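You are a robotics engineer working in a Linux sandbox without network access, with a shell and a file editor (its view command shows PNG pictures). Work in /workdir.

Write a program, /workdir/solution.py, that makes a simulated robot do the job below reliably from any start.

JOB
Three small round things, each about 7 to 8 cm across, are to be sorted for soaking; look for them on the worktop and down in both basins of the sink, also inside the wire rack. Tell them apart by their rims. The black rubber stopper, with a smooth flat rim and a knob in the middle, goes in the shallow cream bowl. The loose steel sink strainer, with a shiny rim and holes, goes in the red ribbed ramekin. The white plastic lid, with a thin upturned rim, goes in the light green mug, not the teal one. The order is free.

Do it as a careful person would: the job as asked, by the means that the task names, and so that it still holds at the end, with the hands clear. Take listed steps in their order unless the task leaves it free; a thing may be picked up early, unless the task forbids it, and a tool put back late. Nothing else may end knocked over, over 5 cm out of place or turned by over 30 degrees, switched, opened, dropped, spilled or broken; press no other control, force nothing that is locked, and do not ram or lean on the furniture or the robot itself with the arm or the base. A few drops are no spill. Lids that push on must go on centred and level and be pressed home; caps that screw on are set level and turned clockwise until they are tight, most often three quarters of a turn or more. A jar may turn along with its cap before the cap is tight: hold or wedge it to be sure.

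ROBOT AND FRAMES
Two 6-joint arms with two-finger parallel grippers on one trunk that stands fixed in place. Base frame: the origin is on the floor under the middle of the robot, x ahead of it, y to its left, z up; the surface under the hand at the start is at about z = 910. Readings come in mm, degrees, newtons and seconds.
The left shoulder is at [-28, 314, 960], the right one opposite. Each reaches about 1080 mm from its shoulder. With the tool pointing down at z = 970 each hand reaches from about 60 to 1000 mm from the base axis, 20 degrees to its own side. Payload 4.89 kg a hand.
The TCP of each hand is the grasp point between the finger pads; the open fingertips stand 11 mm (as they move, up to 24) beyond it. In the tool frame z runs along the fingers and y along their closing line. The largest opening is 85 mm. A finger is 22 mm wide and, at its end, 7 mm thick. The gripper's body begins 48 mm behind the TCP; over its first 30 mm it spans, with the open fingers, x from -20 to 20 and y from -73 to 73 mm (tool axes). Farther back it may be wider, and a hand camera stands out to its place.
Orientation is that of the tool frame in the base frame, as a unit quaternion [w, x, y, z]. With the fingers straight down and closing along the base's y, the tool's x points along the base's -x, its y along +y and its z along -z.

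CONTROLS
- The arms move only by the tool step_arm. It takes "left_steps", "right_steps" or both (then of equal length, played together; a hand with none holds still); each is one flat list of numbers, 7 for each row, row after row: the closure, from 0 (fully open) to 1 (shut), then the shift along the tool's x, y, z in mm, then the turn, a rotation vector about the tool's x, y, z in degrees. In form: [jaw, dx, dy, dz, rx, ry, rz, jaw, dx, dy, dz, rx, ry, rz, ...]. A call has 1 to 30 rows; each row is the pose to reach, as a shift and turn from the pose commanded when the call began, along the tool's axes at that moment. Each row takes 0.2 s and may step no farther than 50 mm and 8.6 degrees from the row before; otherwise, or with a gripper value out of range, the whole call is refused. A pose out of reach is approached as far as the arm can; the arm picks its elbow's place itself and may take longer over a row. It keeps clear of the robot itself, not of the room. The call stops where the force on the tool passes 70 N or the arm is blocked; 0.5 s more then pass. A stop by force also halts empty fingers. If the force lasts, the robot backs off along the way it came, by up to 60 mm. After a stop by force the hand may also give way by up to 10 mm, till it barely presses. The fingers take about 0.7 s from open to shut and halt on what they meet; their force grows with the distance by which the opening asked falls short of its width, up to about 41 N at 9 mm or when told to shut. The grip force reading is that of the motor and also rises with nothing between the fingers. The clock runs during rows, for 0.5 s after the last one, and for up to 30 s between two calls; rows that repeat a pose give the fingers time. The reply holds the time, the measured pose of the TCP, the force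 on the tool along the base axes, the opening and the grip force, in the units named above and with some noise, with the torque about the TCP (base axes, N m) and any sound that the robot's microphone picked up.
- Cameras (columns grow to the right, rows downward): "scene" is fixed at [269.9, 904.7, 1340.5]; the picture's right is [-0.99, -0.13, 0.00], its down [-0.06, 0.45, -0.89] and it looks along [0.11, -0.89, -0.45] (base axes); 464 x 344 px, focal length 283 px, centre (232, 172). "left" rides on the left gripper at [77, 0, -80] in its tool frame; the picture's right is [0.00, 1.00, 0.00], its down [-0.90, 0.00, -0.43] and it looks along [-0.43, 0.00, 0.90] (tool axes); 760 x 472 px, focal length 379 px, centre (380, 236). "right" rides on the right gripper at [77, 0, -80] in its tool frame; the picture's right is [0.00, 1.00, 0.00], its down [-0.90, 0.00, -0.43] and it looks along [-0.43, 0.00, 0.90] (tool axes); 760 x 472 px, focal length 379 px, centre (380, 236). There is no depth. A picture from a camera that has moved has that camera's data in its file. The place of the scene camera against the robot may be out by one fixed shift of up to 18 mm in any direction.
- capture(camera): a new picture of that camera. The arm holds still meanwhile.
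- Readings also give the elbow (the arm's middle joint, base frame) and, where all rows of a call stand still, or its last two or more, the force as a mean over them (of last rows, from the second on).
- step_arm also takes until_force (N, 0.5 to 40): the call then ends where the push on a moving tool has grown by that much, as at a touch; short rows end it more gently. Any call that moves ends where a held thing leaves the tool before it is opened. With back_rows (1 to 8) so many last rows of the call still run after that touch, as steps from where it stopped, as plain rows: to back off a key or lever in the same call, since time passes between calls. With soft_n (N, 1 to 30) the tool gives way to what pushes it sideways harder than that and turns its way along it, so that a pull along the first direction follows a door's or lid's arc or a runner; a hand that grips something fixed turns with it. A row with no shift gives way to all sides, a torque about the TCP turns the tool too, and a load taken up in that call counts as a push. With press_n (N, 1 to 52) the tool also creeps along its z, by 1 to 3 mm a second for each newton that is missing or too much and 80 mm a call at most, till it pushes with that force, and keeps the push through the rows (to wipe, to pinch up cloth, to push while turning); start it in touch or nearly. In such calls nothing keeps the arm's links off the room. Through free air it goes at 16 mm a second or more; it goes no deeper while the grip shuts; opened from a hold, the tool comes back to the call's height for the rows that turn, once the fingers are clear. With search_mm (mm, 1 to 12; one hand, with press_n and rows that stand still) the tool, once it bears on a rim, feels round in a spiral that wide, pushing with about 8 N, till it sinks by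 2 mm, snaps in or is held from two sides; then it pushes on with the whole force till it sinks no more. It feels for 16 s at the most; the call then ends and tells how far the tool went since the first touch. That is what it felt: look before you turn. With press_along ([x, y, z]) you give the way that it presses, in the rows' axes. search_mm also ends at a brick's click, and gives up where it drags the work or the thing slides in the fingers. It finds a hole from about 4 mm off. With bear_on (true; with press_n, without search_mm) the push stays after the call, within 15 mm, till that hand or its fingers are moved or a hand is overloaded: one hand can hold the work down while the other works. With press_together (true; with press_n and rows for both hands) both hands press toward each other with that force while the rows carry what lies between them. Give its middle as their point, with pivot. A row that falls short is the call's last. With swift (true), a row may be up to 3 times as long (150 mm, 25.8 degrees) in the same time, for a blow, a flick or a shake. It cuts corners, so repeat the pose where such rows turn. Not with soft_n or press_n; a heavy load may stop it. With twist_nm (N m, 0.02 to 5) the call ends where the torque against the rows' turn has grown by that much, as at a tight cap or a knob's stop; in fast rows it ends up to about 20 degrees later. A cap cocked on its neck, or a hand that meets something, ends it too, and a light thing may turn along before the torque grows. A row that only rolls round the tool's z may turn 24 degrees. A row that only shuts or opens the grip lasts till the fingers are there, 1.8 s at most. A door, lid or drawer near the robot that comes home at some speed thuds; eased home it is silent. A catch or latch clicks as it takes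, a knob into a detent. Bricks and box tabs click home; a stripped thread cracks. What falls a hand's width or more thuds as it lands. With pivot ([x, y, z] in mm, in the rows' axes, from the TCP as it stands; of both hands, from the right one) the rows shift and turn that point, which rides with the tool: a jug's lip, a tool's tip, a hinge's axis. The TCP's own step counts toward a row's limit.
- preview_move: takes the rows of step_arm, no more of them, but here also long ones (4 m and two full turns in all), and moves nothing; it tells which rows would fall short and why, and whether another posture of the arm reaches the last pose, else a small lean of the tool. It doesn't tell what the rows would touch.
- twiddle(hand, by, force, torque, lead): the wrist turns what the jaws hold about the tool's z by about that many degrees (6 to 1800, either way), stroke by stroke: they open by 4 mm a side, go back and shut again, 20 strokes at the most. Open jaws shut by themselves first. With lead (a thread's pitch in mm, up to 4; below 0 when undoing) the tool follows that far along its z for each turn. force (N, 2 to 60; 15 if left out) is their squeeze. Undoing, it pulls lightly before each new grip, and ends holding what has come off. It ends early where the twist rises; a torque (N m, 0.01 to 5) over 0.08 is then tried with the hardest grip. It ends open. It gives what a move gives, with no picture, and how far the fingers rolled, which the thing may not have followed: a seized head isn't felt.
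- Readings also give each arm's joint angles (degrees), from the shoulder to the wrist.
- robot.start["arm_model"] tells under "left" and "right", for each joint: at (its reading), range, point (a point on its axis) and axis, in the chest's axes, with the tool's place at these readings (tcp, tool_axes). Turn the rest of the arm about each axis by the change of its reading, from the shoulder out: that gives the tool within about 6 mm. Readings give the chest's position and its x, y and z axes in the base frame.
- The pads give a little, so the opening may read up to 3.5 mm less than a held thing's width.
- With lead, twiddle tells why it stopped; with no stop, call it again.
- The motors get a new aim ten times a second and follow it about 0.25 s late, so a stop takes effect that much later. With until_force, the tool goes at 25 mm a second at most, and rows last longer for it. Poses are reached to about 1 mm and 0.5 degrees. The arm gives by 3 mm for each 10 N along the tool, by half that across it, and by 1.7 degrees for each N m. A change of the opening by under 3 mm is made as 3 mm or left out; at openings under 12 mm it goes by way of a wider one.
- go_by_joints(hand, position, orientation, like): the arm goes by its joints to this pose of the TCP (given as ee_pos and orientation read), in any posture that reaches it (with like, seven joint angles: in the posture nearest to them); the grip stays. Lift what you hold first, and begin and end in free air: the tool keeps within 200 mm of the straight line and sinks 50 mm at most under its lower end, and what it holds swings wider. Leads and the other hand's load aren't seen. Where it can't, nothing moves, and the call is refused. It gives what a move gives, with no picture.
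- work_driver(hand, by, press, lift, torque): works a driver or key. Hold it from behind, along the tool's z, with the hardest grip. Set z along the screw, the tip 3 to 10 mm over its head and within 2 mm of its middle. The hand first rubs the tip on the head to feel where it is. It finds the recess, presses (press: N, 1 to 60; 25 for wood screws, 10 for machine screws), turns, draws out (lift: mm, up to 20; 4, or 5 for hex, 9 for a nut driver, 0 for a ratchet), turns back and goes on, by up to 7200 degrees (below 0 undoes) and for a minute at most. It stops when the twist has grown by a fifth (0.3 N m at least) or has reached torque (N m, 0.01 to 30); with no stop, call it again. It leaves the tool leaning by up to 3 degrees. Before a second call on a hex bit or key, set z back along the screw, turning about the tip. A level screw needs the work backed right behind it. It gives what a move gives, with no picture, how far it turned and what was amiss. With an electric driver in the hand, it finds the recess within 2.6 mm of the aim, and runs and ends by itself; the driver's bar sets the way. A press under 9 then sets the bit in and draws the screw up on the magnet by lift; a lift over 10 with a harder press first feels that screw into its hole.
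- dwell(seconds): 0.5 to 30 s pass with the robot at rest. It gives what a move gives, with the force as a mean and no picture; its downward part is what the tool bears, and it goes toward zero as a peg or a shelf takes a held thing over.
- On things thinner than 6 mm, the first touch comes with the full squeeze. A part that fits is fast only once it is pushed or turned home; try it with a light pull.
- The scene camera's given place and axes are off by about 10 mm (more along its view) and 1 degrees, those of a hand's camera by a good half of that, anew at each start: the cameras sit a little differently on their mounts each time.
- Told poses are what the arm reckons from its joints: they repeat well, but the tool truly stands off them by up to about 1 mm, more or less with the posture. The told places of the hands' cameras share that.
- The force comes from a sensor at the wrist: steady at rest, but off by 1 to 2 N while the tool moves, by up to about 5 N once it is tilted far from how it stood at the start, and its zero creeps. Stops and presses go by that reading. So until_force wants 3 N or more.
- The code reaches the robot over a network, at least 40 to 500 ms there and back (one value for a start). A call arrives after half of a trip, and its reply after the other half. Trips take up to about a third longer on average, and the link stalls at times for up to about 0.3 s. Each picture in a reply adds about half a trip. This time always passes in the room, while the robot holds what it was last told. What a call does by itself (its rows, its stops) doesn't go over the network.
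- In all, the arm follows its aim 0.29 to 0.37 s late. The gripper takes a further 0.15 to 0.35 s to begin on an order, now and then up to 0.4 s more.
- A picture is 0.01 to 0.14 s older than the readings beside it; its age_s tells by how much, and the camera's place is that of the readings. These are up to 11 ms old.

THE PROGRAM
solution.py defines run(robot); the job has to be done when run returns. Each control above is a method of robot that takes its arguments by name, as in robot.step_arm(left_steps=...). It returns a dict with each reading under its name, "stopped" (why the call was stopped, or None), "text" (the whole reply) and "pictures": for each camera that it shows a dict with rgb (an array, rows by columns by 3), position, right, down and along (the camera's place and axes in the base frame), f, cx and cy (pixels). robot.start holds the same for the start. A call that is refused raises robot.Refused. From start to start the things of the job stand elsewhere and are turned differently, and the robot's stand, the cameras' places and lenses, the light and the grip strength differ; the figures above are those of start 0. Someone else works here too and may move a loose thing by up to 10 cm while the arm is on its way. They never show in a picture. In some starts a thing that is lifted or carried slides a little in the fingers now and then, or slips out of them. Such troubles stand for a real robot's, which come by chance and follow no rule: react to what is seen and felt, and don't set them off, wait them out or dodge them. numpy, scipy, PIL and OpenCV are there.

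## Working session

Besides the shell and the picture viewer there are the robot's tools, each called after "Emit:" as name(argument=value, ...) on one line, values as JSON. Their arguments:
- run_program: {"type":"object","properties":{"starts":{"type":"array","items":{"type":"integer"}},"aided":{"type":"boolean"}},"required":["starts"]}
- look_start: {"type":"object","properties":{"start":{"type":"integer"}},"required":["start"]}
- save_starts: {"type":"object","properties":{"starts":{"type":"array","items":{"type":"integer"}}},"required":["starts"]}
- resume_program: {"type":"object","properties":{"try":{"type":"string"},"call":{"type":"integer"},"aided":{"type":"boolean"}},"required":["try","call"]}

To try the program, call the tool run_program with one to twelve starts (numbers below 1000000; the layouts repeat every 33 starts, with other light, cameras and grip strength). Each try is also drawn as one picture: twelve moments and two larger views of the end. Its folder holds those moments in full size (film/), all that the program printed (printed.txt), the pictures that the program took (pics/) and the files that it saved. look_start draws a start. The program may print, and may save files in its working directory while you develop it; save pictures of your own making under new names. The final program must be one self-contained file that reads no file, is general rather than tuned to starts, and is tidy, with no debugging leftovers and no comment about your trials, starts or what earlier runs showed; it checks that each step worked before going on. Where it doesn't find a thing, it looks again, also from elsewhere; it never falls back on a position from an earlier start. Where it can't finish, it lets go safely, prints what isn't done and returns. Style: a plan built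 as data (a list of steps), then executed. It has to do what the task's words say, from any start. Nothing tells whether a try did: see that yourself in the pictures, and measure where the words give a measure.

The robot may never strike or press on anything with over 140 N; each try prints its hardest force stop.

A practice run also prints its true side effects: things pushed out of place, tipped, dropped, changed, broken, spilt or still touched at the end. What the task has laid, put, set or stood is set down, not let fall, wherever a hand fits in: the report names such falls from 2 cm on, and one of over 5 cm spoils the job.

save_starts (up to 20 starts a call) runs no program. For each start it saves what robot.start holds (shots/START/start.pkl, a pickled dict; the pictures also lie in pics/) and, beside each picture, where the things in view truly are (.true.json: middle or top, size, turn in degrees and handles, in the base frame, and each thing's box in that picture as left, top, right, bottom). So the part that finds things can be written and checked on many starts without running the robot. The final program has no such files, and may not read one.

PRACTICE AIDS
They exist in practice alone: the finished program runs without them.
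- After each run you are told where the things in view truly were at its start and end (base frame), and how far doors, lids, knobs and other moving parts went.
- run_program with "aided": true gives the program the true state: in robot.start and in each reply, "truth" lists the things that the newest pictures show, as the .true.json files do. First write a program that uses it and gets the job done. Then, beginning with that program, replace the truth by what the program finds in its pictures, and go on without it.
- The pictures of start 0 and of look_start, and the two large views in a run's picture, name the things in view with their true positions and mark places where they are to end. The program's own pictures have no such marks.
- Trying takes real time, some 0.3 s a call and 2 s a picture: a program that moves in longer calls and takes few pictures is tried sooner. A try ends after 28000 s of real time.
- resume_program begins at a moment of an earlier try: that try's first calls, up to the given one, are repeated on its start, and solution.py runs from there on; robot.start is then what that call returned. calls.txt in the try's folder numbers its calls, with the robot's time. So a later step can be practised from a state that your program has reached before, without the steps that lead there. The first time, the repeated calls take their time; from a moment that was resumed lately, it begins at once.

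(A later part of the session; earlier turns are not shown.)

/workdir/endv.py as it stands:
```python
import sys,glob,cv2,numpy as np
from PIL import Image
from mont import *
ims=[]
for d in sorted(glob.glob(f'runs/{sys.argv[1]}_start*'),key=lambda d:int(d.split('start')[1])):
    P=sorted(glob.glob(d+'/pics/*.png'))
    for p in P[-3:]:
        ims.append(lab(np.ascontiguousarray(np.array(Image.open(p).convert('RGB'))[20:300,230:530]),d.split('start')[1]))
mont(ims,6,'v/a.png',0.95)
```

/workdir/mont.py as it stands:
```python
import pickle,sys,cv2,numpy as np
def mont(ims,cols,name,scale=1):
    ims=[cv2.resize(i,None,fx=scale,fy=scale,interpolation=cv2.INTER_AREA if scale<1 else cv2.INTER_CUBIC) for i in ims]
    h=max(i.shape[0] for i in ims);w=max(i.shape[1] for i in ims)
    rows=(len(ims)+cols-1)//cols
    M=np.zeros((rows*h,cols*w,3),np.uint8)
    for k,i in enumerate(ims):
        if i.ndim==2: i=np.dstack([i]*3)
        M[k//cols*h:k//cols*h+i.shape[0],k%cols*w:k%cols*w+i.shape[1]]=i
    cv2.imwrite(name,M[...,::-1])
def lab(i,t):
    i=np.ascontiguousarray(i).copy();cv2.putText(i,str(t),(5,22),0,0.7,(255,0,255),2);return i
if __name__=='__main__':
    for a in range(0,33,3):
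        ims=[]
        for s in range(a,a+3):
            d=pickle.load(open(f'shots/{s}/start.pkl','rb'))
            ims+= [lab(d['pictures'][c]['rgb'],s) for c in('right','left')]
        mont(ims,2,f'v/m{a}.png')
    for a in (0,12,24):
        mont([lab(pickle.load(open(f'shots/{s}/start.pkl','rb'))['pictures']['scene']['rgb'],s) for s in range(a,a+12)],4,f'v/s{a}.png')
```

View /workdir/v/a.png

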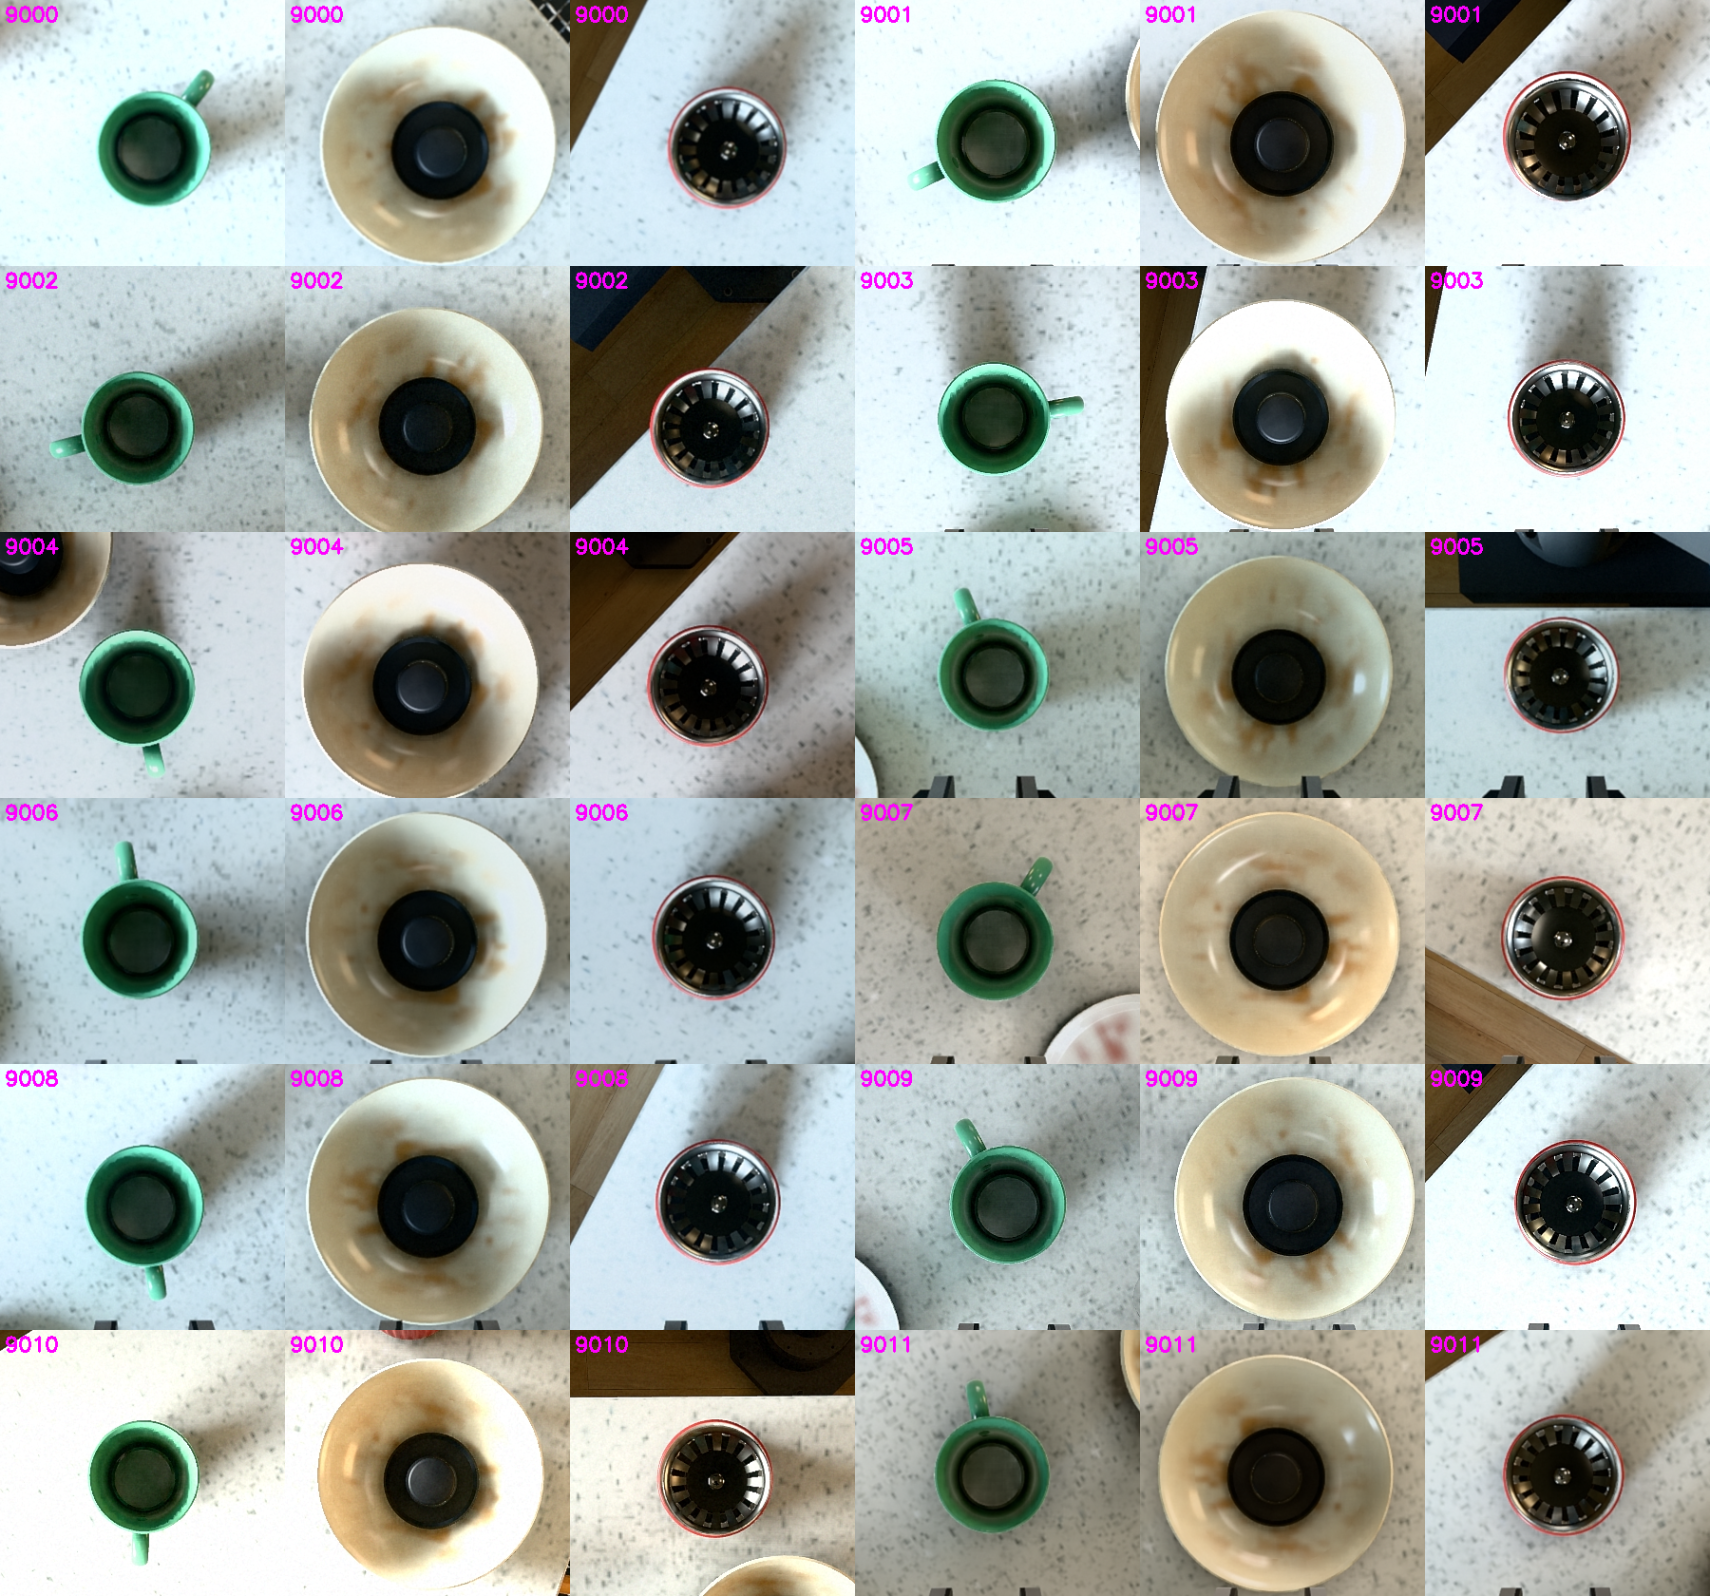

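Emit:
run_program(starts=[9012,9013,9014,9015,9016,9017,9018,9019,9020,9021,9022,9023])

```text
start 9012: the program ran to its end; ended at 335 s after 90 calls; force stops 0; side effects: none; picture: runs/044_start9012/film.png
truly, at the start (base frame, mm): sink stopper middle [517.0, 312.0, 650.0], turned -132.0 degrees; cream bowl middle [593.0, -470.0, 932.0], turned -90.0 degrees; sink strainer middle [637.0, -227.0, 671.0], turned -90.0 degrees; ramekin middle [316.0, -551.0, 933.0], turned -28.0 degrees; plastic lid middle [296.0, -363.0, 915.0], turned 120.0 degrees; green mug middle [856.0, -529.0, 955.0], turned 142.0 degrees; tap spout middle [780.0, 88.0, 1233.0], turned to 0.0 degrees (shut 0.0, open 60.0)
truly, at the end (base frame, mm): sink stopper middle [594.0, -469.0, 929.0], turned 160.0 degrees; cream bowl middle [593.0, -470.0, 932.0], turned -90.0 degrees; sink strainer middle [319.0, -551.0, 951.0], turned -151.0 degrees; ramekin middle [317.0, -552.0, 933.0], turned -27.0 degrees; green mug middle [856.0, -529.0, 955.0], turned 142.0 degrees
truly, parts that move: tap spout turns from 0 (shut) to 60 (open) degrees: 0 at the start, 0 to 0 on the way, 0 at the end; tap lever turns from 0 (shut) to 30 (open) degrees: -0 at the start, -0 to -0 on the way, -0 at the end; temperature collar turns from 0 (shut) to 90 (open) degrees: -0 at the start, -0 to -0 on the way, -0 at the end; disposer button slides from 0 (shut) to 5 (open) mm: -0 at the start, -0 to -0 on the way, -0 at the end; grinding plate turns from 0 (shut) to 360 (open) degrees: 0 at the start, 0 to 0 on the way, 0 at the end; left sink cupboard door turns from 0 (shut) to 108 (open) degrees: 0 at the start, 0 to 0 on the way, 0 at the end; right sink cupboard door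 turns from 0 (shut) to 108 (open) degrees: 0 at the start, 0 to 0 on the way, 0 at the end
the plastic lid is in the light green mug
the sink stopper is in the cream bowl
the sink strainer is in the red ramekin

start 9013: the program ran to its end; ended at 410 s after 112 calls; force stops 0; side effects: none; picture: runs/044_start9013/film.png
truly, at the start (base frame, mm): sink stopper middle [907.0, 462.0, 650.0], turned -156.0 degrees; cream bowl middle [798.0, -459.0, 932.0], turned -76.0 degrees; sink strainer middle [837.0, -77.0, 671.0], turned -90.0 degrees; ramekin middle [524.0, -696.0, 933.0], turned -152.0 degrees; plastic lid middle [491.0, -425.0, 915.0], turned -58.0 degrees; green mug middle [715.0, -711.0, 955.0], turned 151.0 degrees
truly, at the end (base frame, mm): sink stopper middle [797.0, -459.0, 929.0], turned 69.0 degrees; cream bowl middle [798.0, -459.0, 932.0], turned -76.0 degrees; sink strainer middle [525.0, -698.0, 951.0], turned -135.0 degrees; ramekin middle [524.0, -696.0, 933.0], turned -152.0 degrees; green mug middle [715.0, -712.0, 955.0], turned 151.0 degrees
truly, parts that move: dishwasher program dial turns from 0 (shut) to 240 (open) degrees: 0 at the start, 0 to 0 on the way, 0 at the end; tap lever turns from 0 (shut) to 30 (open) degrees: -0 at the start, -0 to -0 on the way, -0 at the end; temperature collar turns from 0 (shut) to 90 (open) degrees: -0 at the start, -0 to -0 on the way, -0 at the end; tap spout turns from 0 (shut) to 60 (open) degrees: 0 at the start, 0 to 0 on the way, 0 at the end; grinding plate turns from 0 (shut) to 360 (open) degrees: 0 at the start, 0 to 0 on the way, 0 at the end; right sink cupboard door turns from 0 (shut) to 108 (open) degrees: 0 at the start, 0 to 0 on the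 way, 0 at the end
the plastic lid is in the light green mug
the sink stopper is in the cream bowl
the sink strainer is in the red ramekin

start 9014: the program ran to its end; ended at 427 s after 112 calls; force stops 0; side effects: none; picture: runs/044_start9014/film.png
truly, at the start (base frame, mm): sink stopper middle [801.0, 409.0, 650.0], turned 60.0 degrees; cream bowl middle [739.0, -351.0, 932.0], turned -57.0 degrees; sink strainer middle [787.0, -77.0, 671.0], turned -90.0 degrees; ramekin middle [581.0, -691.0, 933.0], turned -63.0 degrees; plastic lid middle [490.0, -401.0, 915.0], turned -72.0 degrees; green mug middle [719.0, -714.0, 955.0], turned 104.0 degrees
truly, at the end (base frame, mm): sink stopper middle [740.0, -350.0, 929.0], turned 0.0 degrees; cream bowl middle [739.0, -351.0, 932.0], turned -57.0 degrees; sink strainer middle [582.0, -691.0, 951.0], turned -149.0 degrees; ramekin middle [581.0, -691.0, 933.0], turned -63.0 degrees; green mug middle [719.0, -714.0, 955.0], turned 104.0 degrees
truly, parts that move: tap lever turns from 0 (shut) to 30 (open) degrees: -0 at the start, -0 to -0 on the way, -0 at the end; temperature collar turns from 0 (shut) to 90 (open) degrees: -0 at the start, -0 to -0 on the way, -0 at the end; tap spout turns from 0 (shut) to 60 (open) degrees: 0 at the start, 0 to 0 on the way, 0 at the end; soap pump slides from 0 (shut) to 13 (open) mm: -0 at the start, -0 to -0 on the way, -0 at the end; grinding plate turns from 0 (shut) to 360 (open) degrees: 0 at the start, 0 to 0 on the way, 0 at the end
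the plastic lid is in the light green mug
the sink stopper is in the cream bowl
the sink strainer is in the red ramekin

start 9015: the program ran to its end; ended at 420 s after 122 calls; force stops 0; side effects: none; picture: runs/044_start9015/film.png
truly, at the start (base frame, mm): sink stopper middle [958.0, 345.0, 650.0], turned 155.0 degrees; cream bowl middle [795.0, -487.0, 932.0], turned -10.0 degrees; sink strainer middle [837.0, -27.0, 671.0], turned -90.0 degrees; ramekin middle [568.0, -461.0, 933.0], turned -22.0 degrees; plastic lid middle [718.0, -174.0, 915.0], turned -170.0 degrees; green mug middle [880.0, -651.0, 955.0], turned -4.0 degrees
truly, at the end (base frame, mm): sink stopper middle [796.0, -486.0, 929.0], turned 95.0 degrees; cream bowl middle [795.0, -487.0, 932.0], turned -10.0 degrees; sink strainer middle [567.0, -462.0, 951.0], turned -152.0 degrees; ramekin middle [568.0, -461.0, 933.0], turned -22.0 degrees; green mug middle [880.0, -651.0, 955.0], turned -4.0 degrees
truly, parts that move: dishwasher program dial turns from 0 (shut) to 240 (open) degrees: 0 at the start, 0 to 0 on the way, 0 at the end; tap lever turns from 0 (shut) to 30 (open) degrees: -0 at the start, -0 to -0 on the way, -0 at the end; temperature collar turns from 0 (shut) to 90 (open) degrees: -0 at the start, -0 to -0 on the way, -0 at the end; tap spout turns from 0 (shut) to 60 (open) degrees: 0 at the start, 0 to 0 on the way, 0 at the end; soap pump slides from 0 (shut) to 13 (open) mm: -0 at the start, -0 to -0 on the way, -0 at the end; grinding plate turns from 0 (shut) to 360 (open) degrees: 0 at the start, 0 to 0 on the way, 0 at the end
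the plastic lid slipped out of the fingers
the plastic lid is in the light green mug
the sink stopper is in the cream bowl
the sink strainer is in the red ramekin

start 9016: the program ran to its end; ended at 377 s after 104 calls; force stops 0; side effects: none; picture: runs/044_start9016/film.png
truly, at the start (base frame, mm): sink stopper middle [850.0, 426.0, 650.0], turned 153.0 degrees; cream bowl middle [780.0, -251.0, 932.0], turned 18.0 degrees; sink strainer middle [787.0, 23.0, 671.0], turned -90.0 degrees; ramekin middle [584.0, -531.0, 933.0], turned -64.0 degrees; plastic lid middle [498.0, -91.0, 915.0], turned 176.0 degrees; green mug middle [748.0, -605.0, 955.0], turned 114.0 degrees
truly, at the end (base frame, mm): sink stopper middle [780.0, -254.0, 929.0], turned 120.0 degrees; cream bowl middle [780.0, -251.0, 932.0], turned 18.0 degrees; sink strainer middle [585.0, -533.0, 951.0], turned -152.0 degrees; ramekin middle [584.0, -532.0, 933.0], turned -63.0 degrees; green mug middle [748.0, -605.0, 955.0], turned 114.0 degrees
truly, parts that move: dishwasher program dial turns from 0 (shut) to 240 (open) degrees: 0 at the start, 0 to 0 on the way, 0 at the end; tap lever turns from 0 (shut) to 30 (open) degrees: -0 at the start, -0 to -0 on the way, -0 at the end; temperature collar turns from 0 (shut) to 90 (open) degrees: -0 at the start, -0 to -0 on the way, -0 at the end; tap spout turns from 0 (shut) to 60 (open) degrees: 0 at the start, 0 to 0 on the way, 0 at the end; grinding plate turns from 0 (shut) to 360 (open) degrees: 0 at the start, 0 to 0 on the way, 0 at the end; right sink cupboard door turns from 0 (shut) to 108 (open) degrees: 0 at the start, 0 to 0 on the way, 0 at the end
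the plastic lid is in the light green mug
the sink stopper is in the cream bowl
the sink strainer is in the red ramekin

start 9017: the program ran to its end; ended at 340 s after 103 calls; force stops 0; side effects: none; picture: runs/044_start9017/film.png
truly, at the start (base frame, mm): sink stopper middle [897.0, 542.0, 650.0], turned -106.0 degrees; cream bowl middle [817.0, -259.0, 932.0], turned -109.0 degrees; sink strainer middle [837.0, 23.0, 671.0], turned -90.0 degrees; ramekin middle [509.0, -339.0, 933.0], turned -86.0 degrees; plastic lid middle [649.0, -116.0, 915.0], turned -68.0 degrees; green mug middle [729.0, -554.0, 955.0], turned 150.0 degrees
truly, at the end (base frame, mm): sink stopper middle [817.0, -259.0, 929.0], turned 179.0 degrees; cream bowl middle [817.0, -259.0, 932.0], turned -109.0 degrees; sink strainer middle [508.0, -339.0, 951.0], turned -75.0 degrees; ramekin middle [509.0, -339.0, 933.0], turned -85.0 degrees; green mug middle [729.0, -554.0, 955.0], turned 150.0 degrees
truly, parts that move: dishwasher power button slides from 0 (shut) to 2 (open) mm: -0 at the start, -0 to -0 on the way, -0 at the end; dishwasher program dial turns from 0 (shut) to 240 (open) degrees: 0 at the start, 0 to 0 on the way, 0 at the end; tap lever turns from 0 (shut) to 30 (open) degrees: -0 at the start, -0 to -0 on the way, -0 at the end; temperature collar turns from 0 (shut) to 90 (open) degrees: -0 at the start, -0 to -0 on the way, -0 at the end; tap spout turns from 0 (shut) to 60 (open) degrees: 0 at the start, 0 to 0 on the way, 0 at the end; grinding plate turns from 0 (shut) to 360 (open) degrees: 0 at the start, 0 to 0 on the way, 0 at the end
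the plastic lid is in the light green mug
the sink stopper is in the cream bowl
the sink strainer is in the red ramekin

start 9018: the program ran to its end; ended at 333 s after 96 calls; force stops 0; side effects: none; picture: runs/044_start9018/film.png
truly, at the start (base frame, mm): sink stopper middle [755.0, 848.0, 650.0], turned 104.0 degrees; cream bowl middle [819.0, -64.0, 932.0], turned -87.0 degrees; sink strainer middle [738.0, 273.0, 671.0], turned -90.0 degrees; ramekin middle [442.0, -199.0, 933.0], turned -162.0 degrees; plastic lid middle [382.0, 322.0, 915.0], turned 127.0 degrees; green mug middle [606.0, -64.0, 955.0], turned 171.0 degrees; tap spout middle [880.0, 588.0, 1233.0], turned to 0.0 degrees (shut 0.0, open 60.0); tap lever middle [978.0, 468.0, 1109.0], turned to -0.0 degrees (shut 0.0, open 30.0)
truly, at the end (base frame, mm): sink stopper middle [821.0, -65.0, 929.0], turned 44.0 degrees; cream bowl middle [819.0, -64.0, 932.0], turned -87.0 degrees; sink strainer middle [444.0, -200.0, 951.0], turned -134.0 degrees; ramekin middle [442.0, -199.0, 933.0], turned -162.0 degrees; green mug middle [606.0, -65.0, 955.0], turned 172.0 degrees
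truly, parts that move: tap spout turns from 0 (shut) to 60 (open) degrees: 0 at the start, 0 to 0 on the way, 0 at the end; tap lever turns from 0 (shut) to 30 (open) degrees: -0 at the start, -0 to -0 on the way, -0 at the end; temperature collar turns from 0 (shut) to 90 (open) degrees: -0 at the start, -0 to -0 on the way, -0 at the end; grinding plate turns from 0 (shut) to 360 (open) degrees: 0 at the start, 0 to 0 on the way, 0 at the end; right sink cupboard door turns from 0 (shut) to 108 (open) degrees: 0 at the start, 0 to 0 on the way, 0 at the end
the plastic lid is in the light green mug
the sink stopper is in the cream bowl
the sink strainer is in the red ramekin

start 9019: the program ran to its end; ended at 371 s after 102 calls; force stops 0; side effects: none; picture: runs/044_start9019/film.png
truly, at the start (base frame, mm): sink stopper middle [703.0, 441.0, 650.0], turned 128.0 degrees; cream bowl middle [653.0, -298.0, 932.0], turned 45.0 degrees; sink strainer middle [787.0, -27.0, 671.0], turned -90.0 degrees; ramekin middle [559.0, -499.0, 933.0], turned 120.0 degrees; plastic lid middle [444.0, -96.0, 915.0], turned 57.0 degrees; green mug middle [865.0, -297.0, 955.0], turned -8.0 degrees
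truly, at the end (base frame, mm): sink stopper middle [655.0, -298.0, 929.0], turned -30.0 degrees; cream bowl middle [653.0, -298.0, 932.0], turned 45.0 degrees; sink strainer middle [559.0, -502.0, 951.0], turned -137.0 degrees; ramekin middle [559.0, -500.0, 933.0], turned 120.0 degrees; green mug middle [865.0, -297.0, 955.0], turned -8.0 degrees
truly, parts that move: dishwasher program dial turns from 0 (shut) to 240 (open) degrees: 0 at the start, 0 to 0 on the way, 0 at the end; tap lever turns from 0 (shut) to 30 (open) degrees: -0 at the start, -0 to -0 on the way, -0 at the end; temperature collar turns from 0 (shut) to 90 (open) degrees: -0 at the start, -0 to -0 on the way, -0 at the end; tap spout turns from 0 (shut) to 60 (open) degrees: 0 at the start, 0 to 0 on the way, 0 at the end; soap pump slides from 0 (shut) to 13 (open) mm: -0 at the start, -0 to -0 on the way, -0 at the end; disposer button slides from 0 (shut) to 5 (open) mm: -0 at the start, -0 to -0 on the way, -0 at the end; grinding plate turns from 0 (shut) to 360 (open) degrees: 0 at the start, 0 to 0 on the way, 0 at the end
the plastic lid is in the light green mug
the sink stopper is in the cream bowl
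the sink strainer is in the red ramekin

start 9020: the program ran to its end; ended at 356 s after 102 calls; force stops 0; side effects: none; picture: runs/044_start9020/film.png
truly, at the start (base frame, mm): sink stopper middle [859.0, 467.0, 650.0], turned 111.0 degrees; cream bowl middle [803.0, -391.0, 932.0], turned 14.0 degrees; sink strainer middle [837.0, -27.0, 671.0], turned -90.0 degrees; ramekin middle [571.0, -407.0, 933.0], turned 30.0 degrees; plastic lid middle [704.0, -172.0, 915.0], turned -176.0 degrees; green mug middle [733.0, -613.0, 955.0], turned 43.0 degrees
truly, at the end (base frame, mm): sink stopper middle [802.0, -391.0, 929.0], turned 39.0 degrees; cream bowl middle [803.0, -391.0, 932.0], turned 14.0 degrees; sink strainer middle [571.0, -404.0, 951.0], turned -60.0 degrees; ramekin middle [570.0, -404.0, 933.0], turned 30.0 degrees; green mug middle [733.0, -613.0, 955.0], turned 43.0 degrees
truly, parts that move: dishwasher program dial turns from 0 (shut) to 240 (open) degrees: 0 at the start, 0 to 0 on the way, 0 at the end; tap lever turns from 0 (shut) to 30 (open) degrees: -0 at the start, -0 to -0 on the way, -0 at the end; temperature collar turns from 0 (shut) to 90 (open) degrees: -0 at the start, -0 to -0 on the way, -0 at the end; tap spout turns from 0 (shut) to 60 (open) degrees: 0 at the start, 0 to 0 on the way, 0 at the end; soap pump slides from 0 (shut) to 13 (open) mm: -0 at the start, -0 to -0 on the way, -0 at the end; grinding plate turns from 0 (shut) to 360 (open) degrees: 0 at the start, 0 to 0 on the way, 0 at the end
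the plastic lid is in the light green mug
the sink stopper is in the cream bowl
the sink strainer is in the red ramekin

start 9021: the program ran to its end; ended at 332 s after 101 calls; force stops 0; side effects: none; picture: runs/044_start9021/film.png
truly, at the start (base frame, mm): sink stopper middle [578.0, 435.0, 650.0], turned 67.0 degrees; cream bowl middle [486.0, -170.0, 932.0], turned -90.0 degrees; sink strainer middle [638.0, 73.0, 671.0], turned -90.0 degrees; ramekin middle [331.0, -394.0, 933.0], turned 28.0 degrees; plastic lid middle [307.0, -171.0, 915.0], turned 44.0 degrees; green mug middle [606.0, -396.0, 955.0], turned -146.0 degrees
truly, at the end (base frame, mm): sink stopper middle [484.0, -169.0, 929.0], turned 0.0 degrees; cream bowl middle [486.0, -170.0, 932.0], turned -90.0 degrees; sink strainer middle [328.0, -393.0, 951.0], turned -135.0 degrees; ramekin middle [331.0, -394.0, 933.0], turned 28.0 degrees; plastic lid middle [622.0, -386.0, 922.0], turned 9.0 degrees; green mug middle [606.0, -396.0, 955.0], turned -146.0 degrees
truly, parts that move: disposer button slides from 0 (shut) to 5 (open) mm: -0 at the start, -0 to -0 on the way, -0 at the end; tap lever turns from 0 (shut) to 30 (open) degrees: -0 at the start, -0 to -0 on the way, -0 at the end; temperature collar turns from 0 (shut) to 90 (open) degrees: -0 at the start, -0 to -0 on the way, -0 at the end; tap spout turns from 0 (shut) to 60 (open) degrees: 0 at the start, 0 to 0 on the way, 0 at the end; grinding plate turns from 0 (shut) to 360 (open) degrees: 0 at the start, 0 to 0 on the way, 0 at the end
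the plastic lid slipped out of the fingers
the plastic lid is in the light green mug
the sink stopper is in the cream bowl
the sink strainer is in the red ramekin

start 9022: the program ran to its end; ended at 403 s after 113 calls; force stops 0; side effects: none; picture: runs/044_start9022/film.png
truly, at the start (base frame, mm): sink stopper middle [313.0, 952.0, 650.0], turned -147.0 degrees; cream bowl middle [747.0, 158.0, 932.0], turned -128.0 degrees; sink strainer middle [647.0, 608.0, 671.0], turned -45.0 degrees; ramekin middle [1001.0, -24.0, 933.0], turned 1.0 degrees; plastic lid middle [862.0, 49.0, 915.0], turned -142.0 degrees; green mug middle [1045.0, 210.0, 955.0], turned -53.0 degrees; tap spout middle [525.0, 932.0, 1233.0], turned to 0.0 degrees (shut 0.0, open 60.0)
truly, at the end (base frame, mm): sink stopper middle [749.0, 158.0, 929.0], turned 120.0 degrees; cream bowl middle [747.0, 158.0, 932.0], turned -128.0 degrees; sink strainer middle [1002.0, -24.0, 951.0], turned -92.0 degrees; ramekin middle [1001.0, -24.0, 933.0], turned 1.0 degrees; plastic lid middle [1033.0, 225.0, 922.0], turned -129.0 degrees; green mug middle [1045.0, 210.0, 955.0], turned -53.0 degrees
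truly, parts that move: tap spout turns from 0 (shut) to 60 (open) degrees: 0 at the start, 0 to 0 on the way, 0 at the end; tap lever turns from 0 (shut) to 30 (open) degrees: -0 at the start, -0 to -0 on the way, -0 at the end; disposer button slides from 0 (shut) to 5 (open) mm: -0 at the start, -0 to -0 on the way, -0 at the end; soap pump slides from 0 (shut) to 13 (open) mm: -0 at the start, -0 to -0 on the way, -0 at the end; grinding plate turns from 0 (shut) to 360 (open) degrees: 0 at the start, 0 to 0 on the way, 0 at the end
the fingers missed the plastic lid
the sink strainer slipped out of the fingers
the plastic lid is in the light green mug
the sink stopper is in the cream bowl
the sink strainer is in the red ramekin

start 9023: the program ran to its end; ended at 2327 s after 706 calls; force stops 0; side effects: none; picture: runs/044_start9023/film.png
truly, at the start (base frame, mm): sink stopper middle [829.0, 388.0, 650.0], turned 31.0 degrees; cream bowl middle [800.0, -271.0, 932.0], turned -90.0 degrees; sink strainer middle [887.0, -77.0, 671.0], turned -90.0 degrees; ramekin middle [552.0, -517.0, 933.0], turned -178.0 degrees; plastic lid middle [557.0, -234.0, 915.0], turned 105.0 degrees; green mug middle [994.0, -398.0, 955.0], turned -25.0 degrees
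truly, at the end (base frame, mm): cream bowl middle [800.0, -271.0, 932.0], turned -90.0 degrees; sink strainer middle [553.0, -520.0, 951.0], turned -143.0 degrees; ramekin middle [552.0, -517.0, 933.0], turned -178.0 degrees; green mug middle [993.0, -398.0, 955.0], turned -25.0 degrees
truly, parts that move: dishwasher power button slides from 0 (shut) to 2 (open) mm: -0 at the start, -0 to -0 on the way, -0 at the end; dishwasher program dial turns from 0 (shut) to 240 (open) degrees: 0 at the start, 0 to 0 on the way, 0 at the end; tap lever turns from 0 (shut) to 30 (open) degrees: -0 at the start, -0 to -0 on the way, -0 at the end; temperature collar turns from 0 (shut) to 90 (open) degrees: -0 at the start, -0 to -0 on the way, -0 at the end; tap spout turns from 0 (shut) to 60 (open) degrees: 0 at the start, 0 to 0 on the way, 0 at the end; soap pump slides from 0 (shut) to 13 (open) mm: -0 at the start, -0 to -0 on the way, -0 at the end; disposer button slides from 0 (shut) to 5 (open) mm: -0 at the start, -0 to -0 on the way, -0 at the end; grinding plate turns from 0 (shut) to 360 (open) degrees: 0 at the start, 0 to 0 on the way, 0 at the end
the sink stopper slipped out of the fingers
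the sink stopper is not where it was
the sink stopper is not where it was
the sink stopper is not where it was
the sink stopper is not where it was
the sink stopper is not where it was
the sink stopper is not where it was
the fingers missed the sink stopper
the sink stopper is not where it was
the left camera cannot get a view of that place
the sink stopper is nowhere to be seen
the upturned sink stopper cannot be reached where it seems to be
the upturned sink stopper cannot be reached where it seems to be
the upturned sink stopper cannot be reached where it seems to be
the upturned sink stopper cannot be reached where it seems to be
the upturned sink stopper cannot be reached where it seems to be
the upturned sink stopper cannot be reached where it seems to be
the upturned sink stopper cannot be reached where it seems to be
the upturned sink stopper cannot be reached where it seems to be
the upturned sink stopper cannot be reached where it seems to be
the upturned sink stopper cannot be reached where it seems to be
the upturned sink stopper would not go in
the left camera cannot get a view of that place
sort: the sink stopper is nowhere to be seen
the plastic lid is in the light green mug
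the sink stopper is NOT in the cream bowl
the sink strainer is in the red ramekin
```

```bash
cd /workdir && python3 endv.py 044 && cp v/a.png v/e044.png; ls runs/044_start9023 runs/044_start9023/pics | head -60; ls runs/044_start9023/pics/*.png | wc -l; cat pv.py; sed -n 1,110p runs/044_start9023/calls.txt | cut -c1-150
```

```text
runs/044_start9023:
calls.txt
film
film.png
pics
printed.txt
solution.py

runs/044_start9023/pics:
000_left.json
000_left.png
000_right.json
000_right.png
000_scene.json
000_scene.png
004_right.json
004_right.png
007_right.json
007_right.png
009_right.json
009_right.png
012_right.json
012_right.png
018_left.json
018_left.png
021_left.json
021_left.png
024_left.json
024_left.png
026_left.json
026_left.png
031_left.json
031_left.png
034_left.json
034_left.png
037_left.json
037_left.png
041_left.json
041_left.png
044_left.json
044_left.png
048_left.json
048_left.png
053_right.json
053_right.png
060_right.json
060_right.png
070_right.json
070_right.png
077_left.json
077_left.png
086_left.json
086_left.png
088_left.json
088_left.png
092_right.json
092_right.png
094_right.json
094_right.png
096_right.json
278
import sys,glob,cv2,numpy as np
from PIL import Image
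from mont import *
P=sorted(glob.glob(f'runs/{sys.argv[1]}/pics/*.png'))[3:]
P=[P[i] for i in eval('np.r_['+sys.argv[2]+']') if i<len(P)];n=len(P);cols=5 if n>16 else 4 if n>6 else 3 if n>4 else 2
mont([lab(np.array(Image.open(p).convert('RGB')),p.split('/')[-1][:-4]) for p in P],cols,'v/a.png',min(1,1750/760/cols))
1 5.9 s step_arm
2 9.9 s step_arm
3 10.2 s capture
4 15.4 s step_arm
5 15.7 s capture
6 20.4 s step_arm
7 20.6 s capture
8 25.4 s step_arm
9 25.8 s capture
10 35.8 s step_arm
11 42.4 s step_arm
12 42.7 s capture
13 48.1 s step_arm
14 48.4 s capture
15 54.3 s step_arm
16 54.6 s capture
17 59.2 s step_arm
18 59.5 s capture
19 69.0 s step_arm
20 72.5 s step_arm
21 72.8 s capture
22 75.8 s step_arm
23 76.1 s capture
24 82.3 s step_arm
25 82.6 s capture
26 89.8 s step_arm
27 92.5 s step_arm
28 92.8 s capture
29 96.0 s step_arm
30 96.3 s capture
31 103.5 s step_arm
32 105.0 s step_arm
33 105.3 s capture
34 142.1 s step_arm
35 143.9 s step_arm
36 149.2 s step_arm
37 149.5 s capture
38 154.9 s step_arm
39 157.1 s step_arm
40 159.3 s step_arm
41 165.3 s step_arm
42 165.6 s capture
43 167.8 s step_arm
44 171.6 s step_arm
45 173.2 s step_arm
46 175.2 s step_arm
47 177.4 s step_arm
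48 184.5 s step_arm
49 186.1 s step_arm
50 186.4 s capture
51 194.1 s step_arm
52 196.3 s step_arm
53 203.9 s step_arm
54 207.0 s step_arm
55 207.2 s capture
56 214.7 s step_arm
57 216.3 s step_arm
58 219.2 s step_arm
59 223.0 s step_arm
60 227.2 s step_arm
61 231.9 s step_arm
62 232.1 s capture
63 235.0 s step_arm
64 235.3 s capture
65 242.3 s step_arm
66 248.9 s step_arm
67 249.2 s capture
68 252.9 s step_arm
69 253.2 s capture
70 256.5 s step_arm
71 256.8 s capture
72 263.7 s step_arm
73 270.5 s step_arm
74 270.8 s capture
75 273.7 s step_arm
76 274.0 s capture
77 278.7 s step_arm
78 279.0 s capture
79 283.5 s step_arm
80 290.6 s step_arm
81 292.4 s step_arm
82 292.7 s capture
83 300.2 s step_arm
84 302.6 s step_arm
85 302.9 s capture
86 306.6 s step_arm
87 306.9 s capture
88 313.7 s step_arm
89 320.3 s step_arm
90 320.6 s capture
91 324.4 s step_arm
92 324.7 s capture
93 327.9 s step_arm
94 328.2 s capture
95 335.3 s step_arm
96 341.9 s step_arm
97 342.2 s capture
98 346.1 s step_arm
99 346.4 s capture
100 350.1 s step_arm
101 350.4 s capture
102 353.7 s step_arm
103 354.0 s capture
104 359.5 s step_arm
105 366.6 s step_arm
106 369.3 s step_arm
107 369.6 s capture
108 377.1 s step_arm
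109 379.5 s step_arm
110 379.8 s capture
```

View /workdir/runs/044_start9023/film.png

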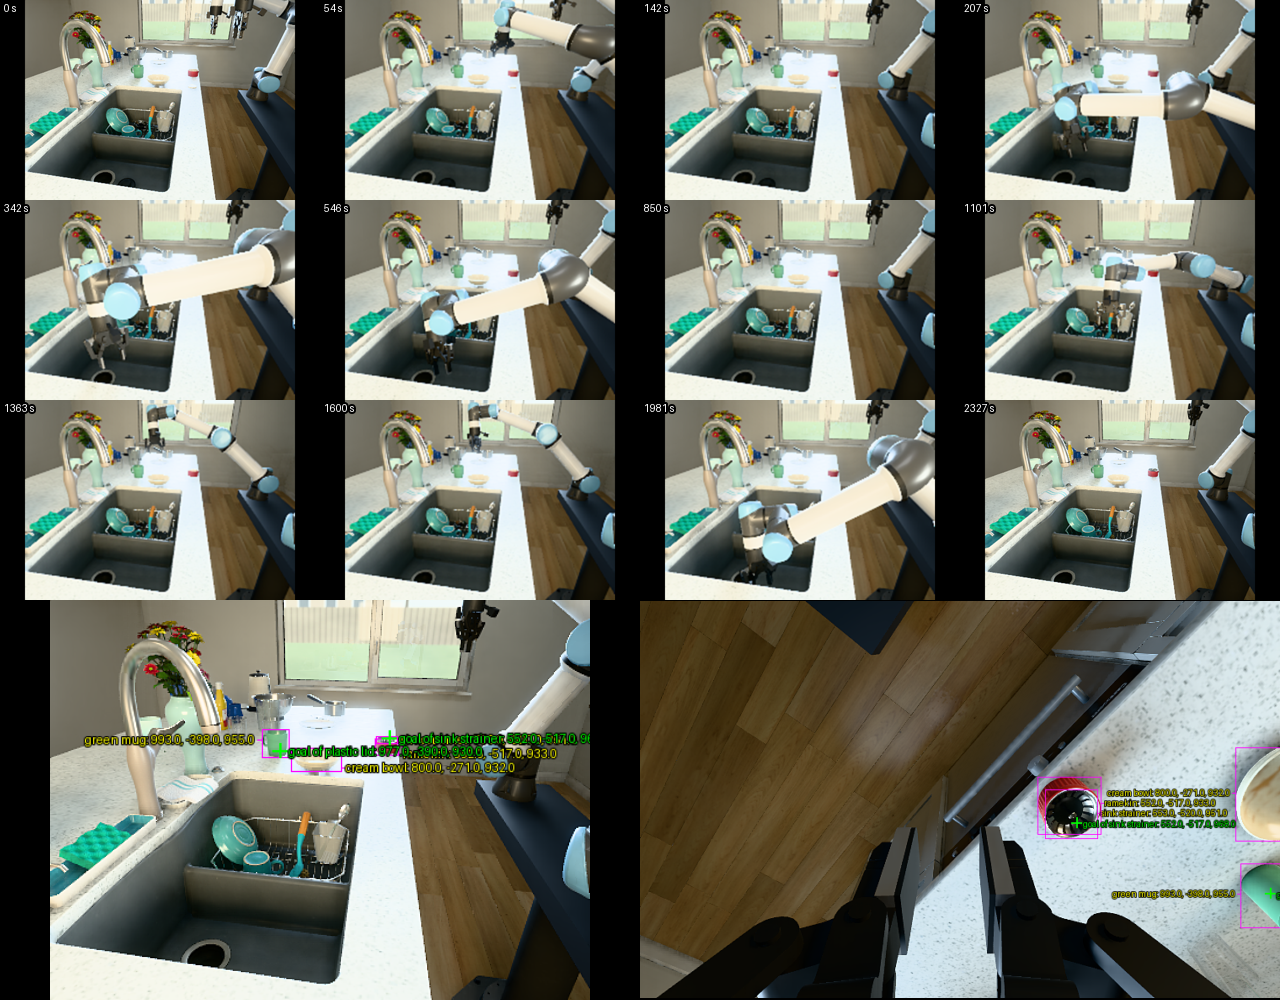

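```bash
cd /workdir && python3 pv.py 044_start9023 17:37
```

```text
(no output)
```

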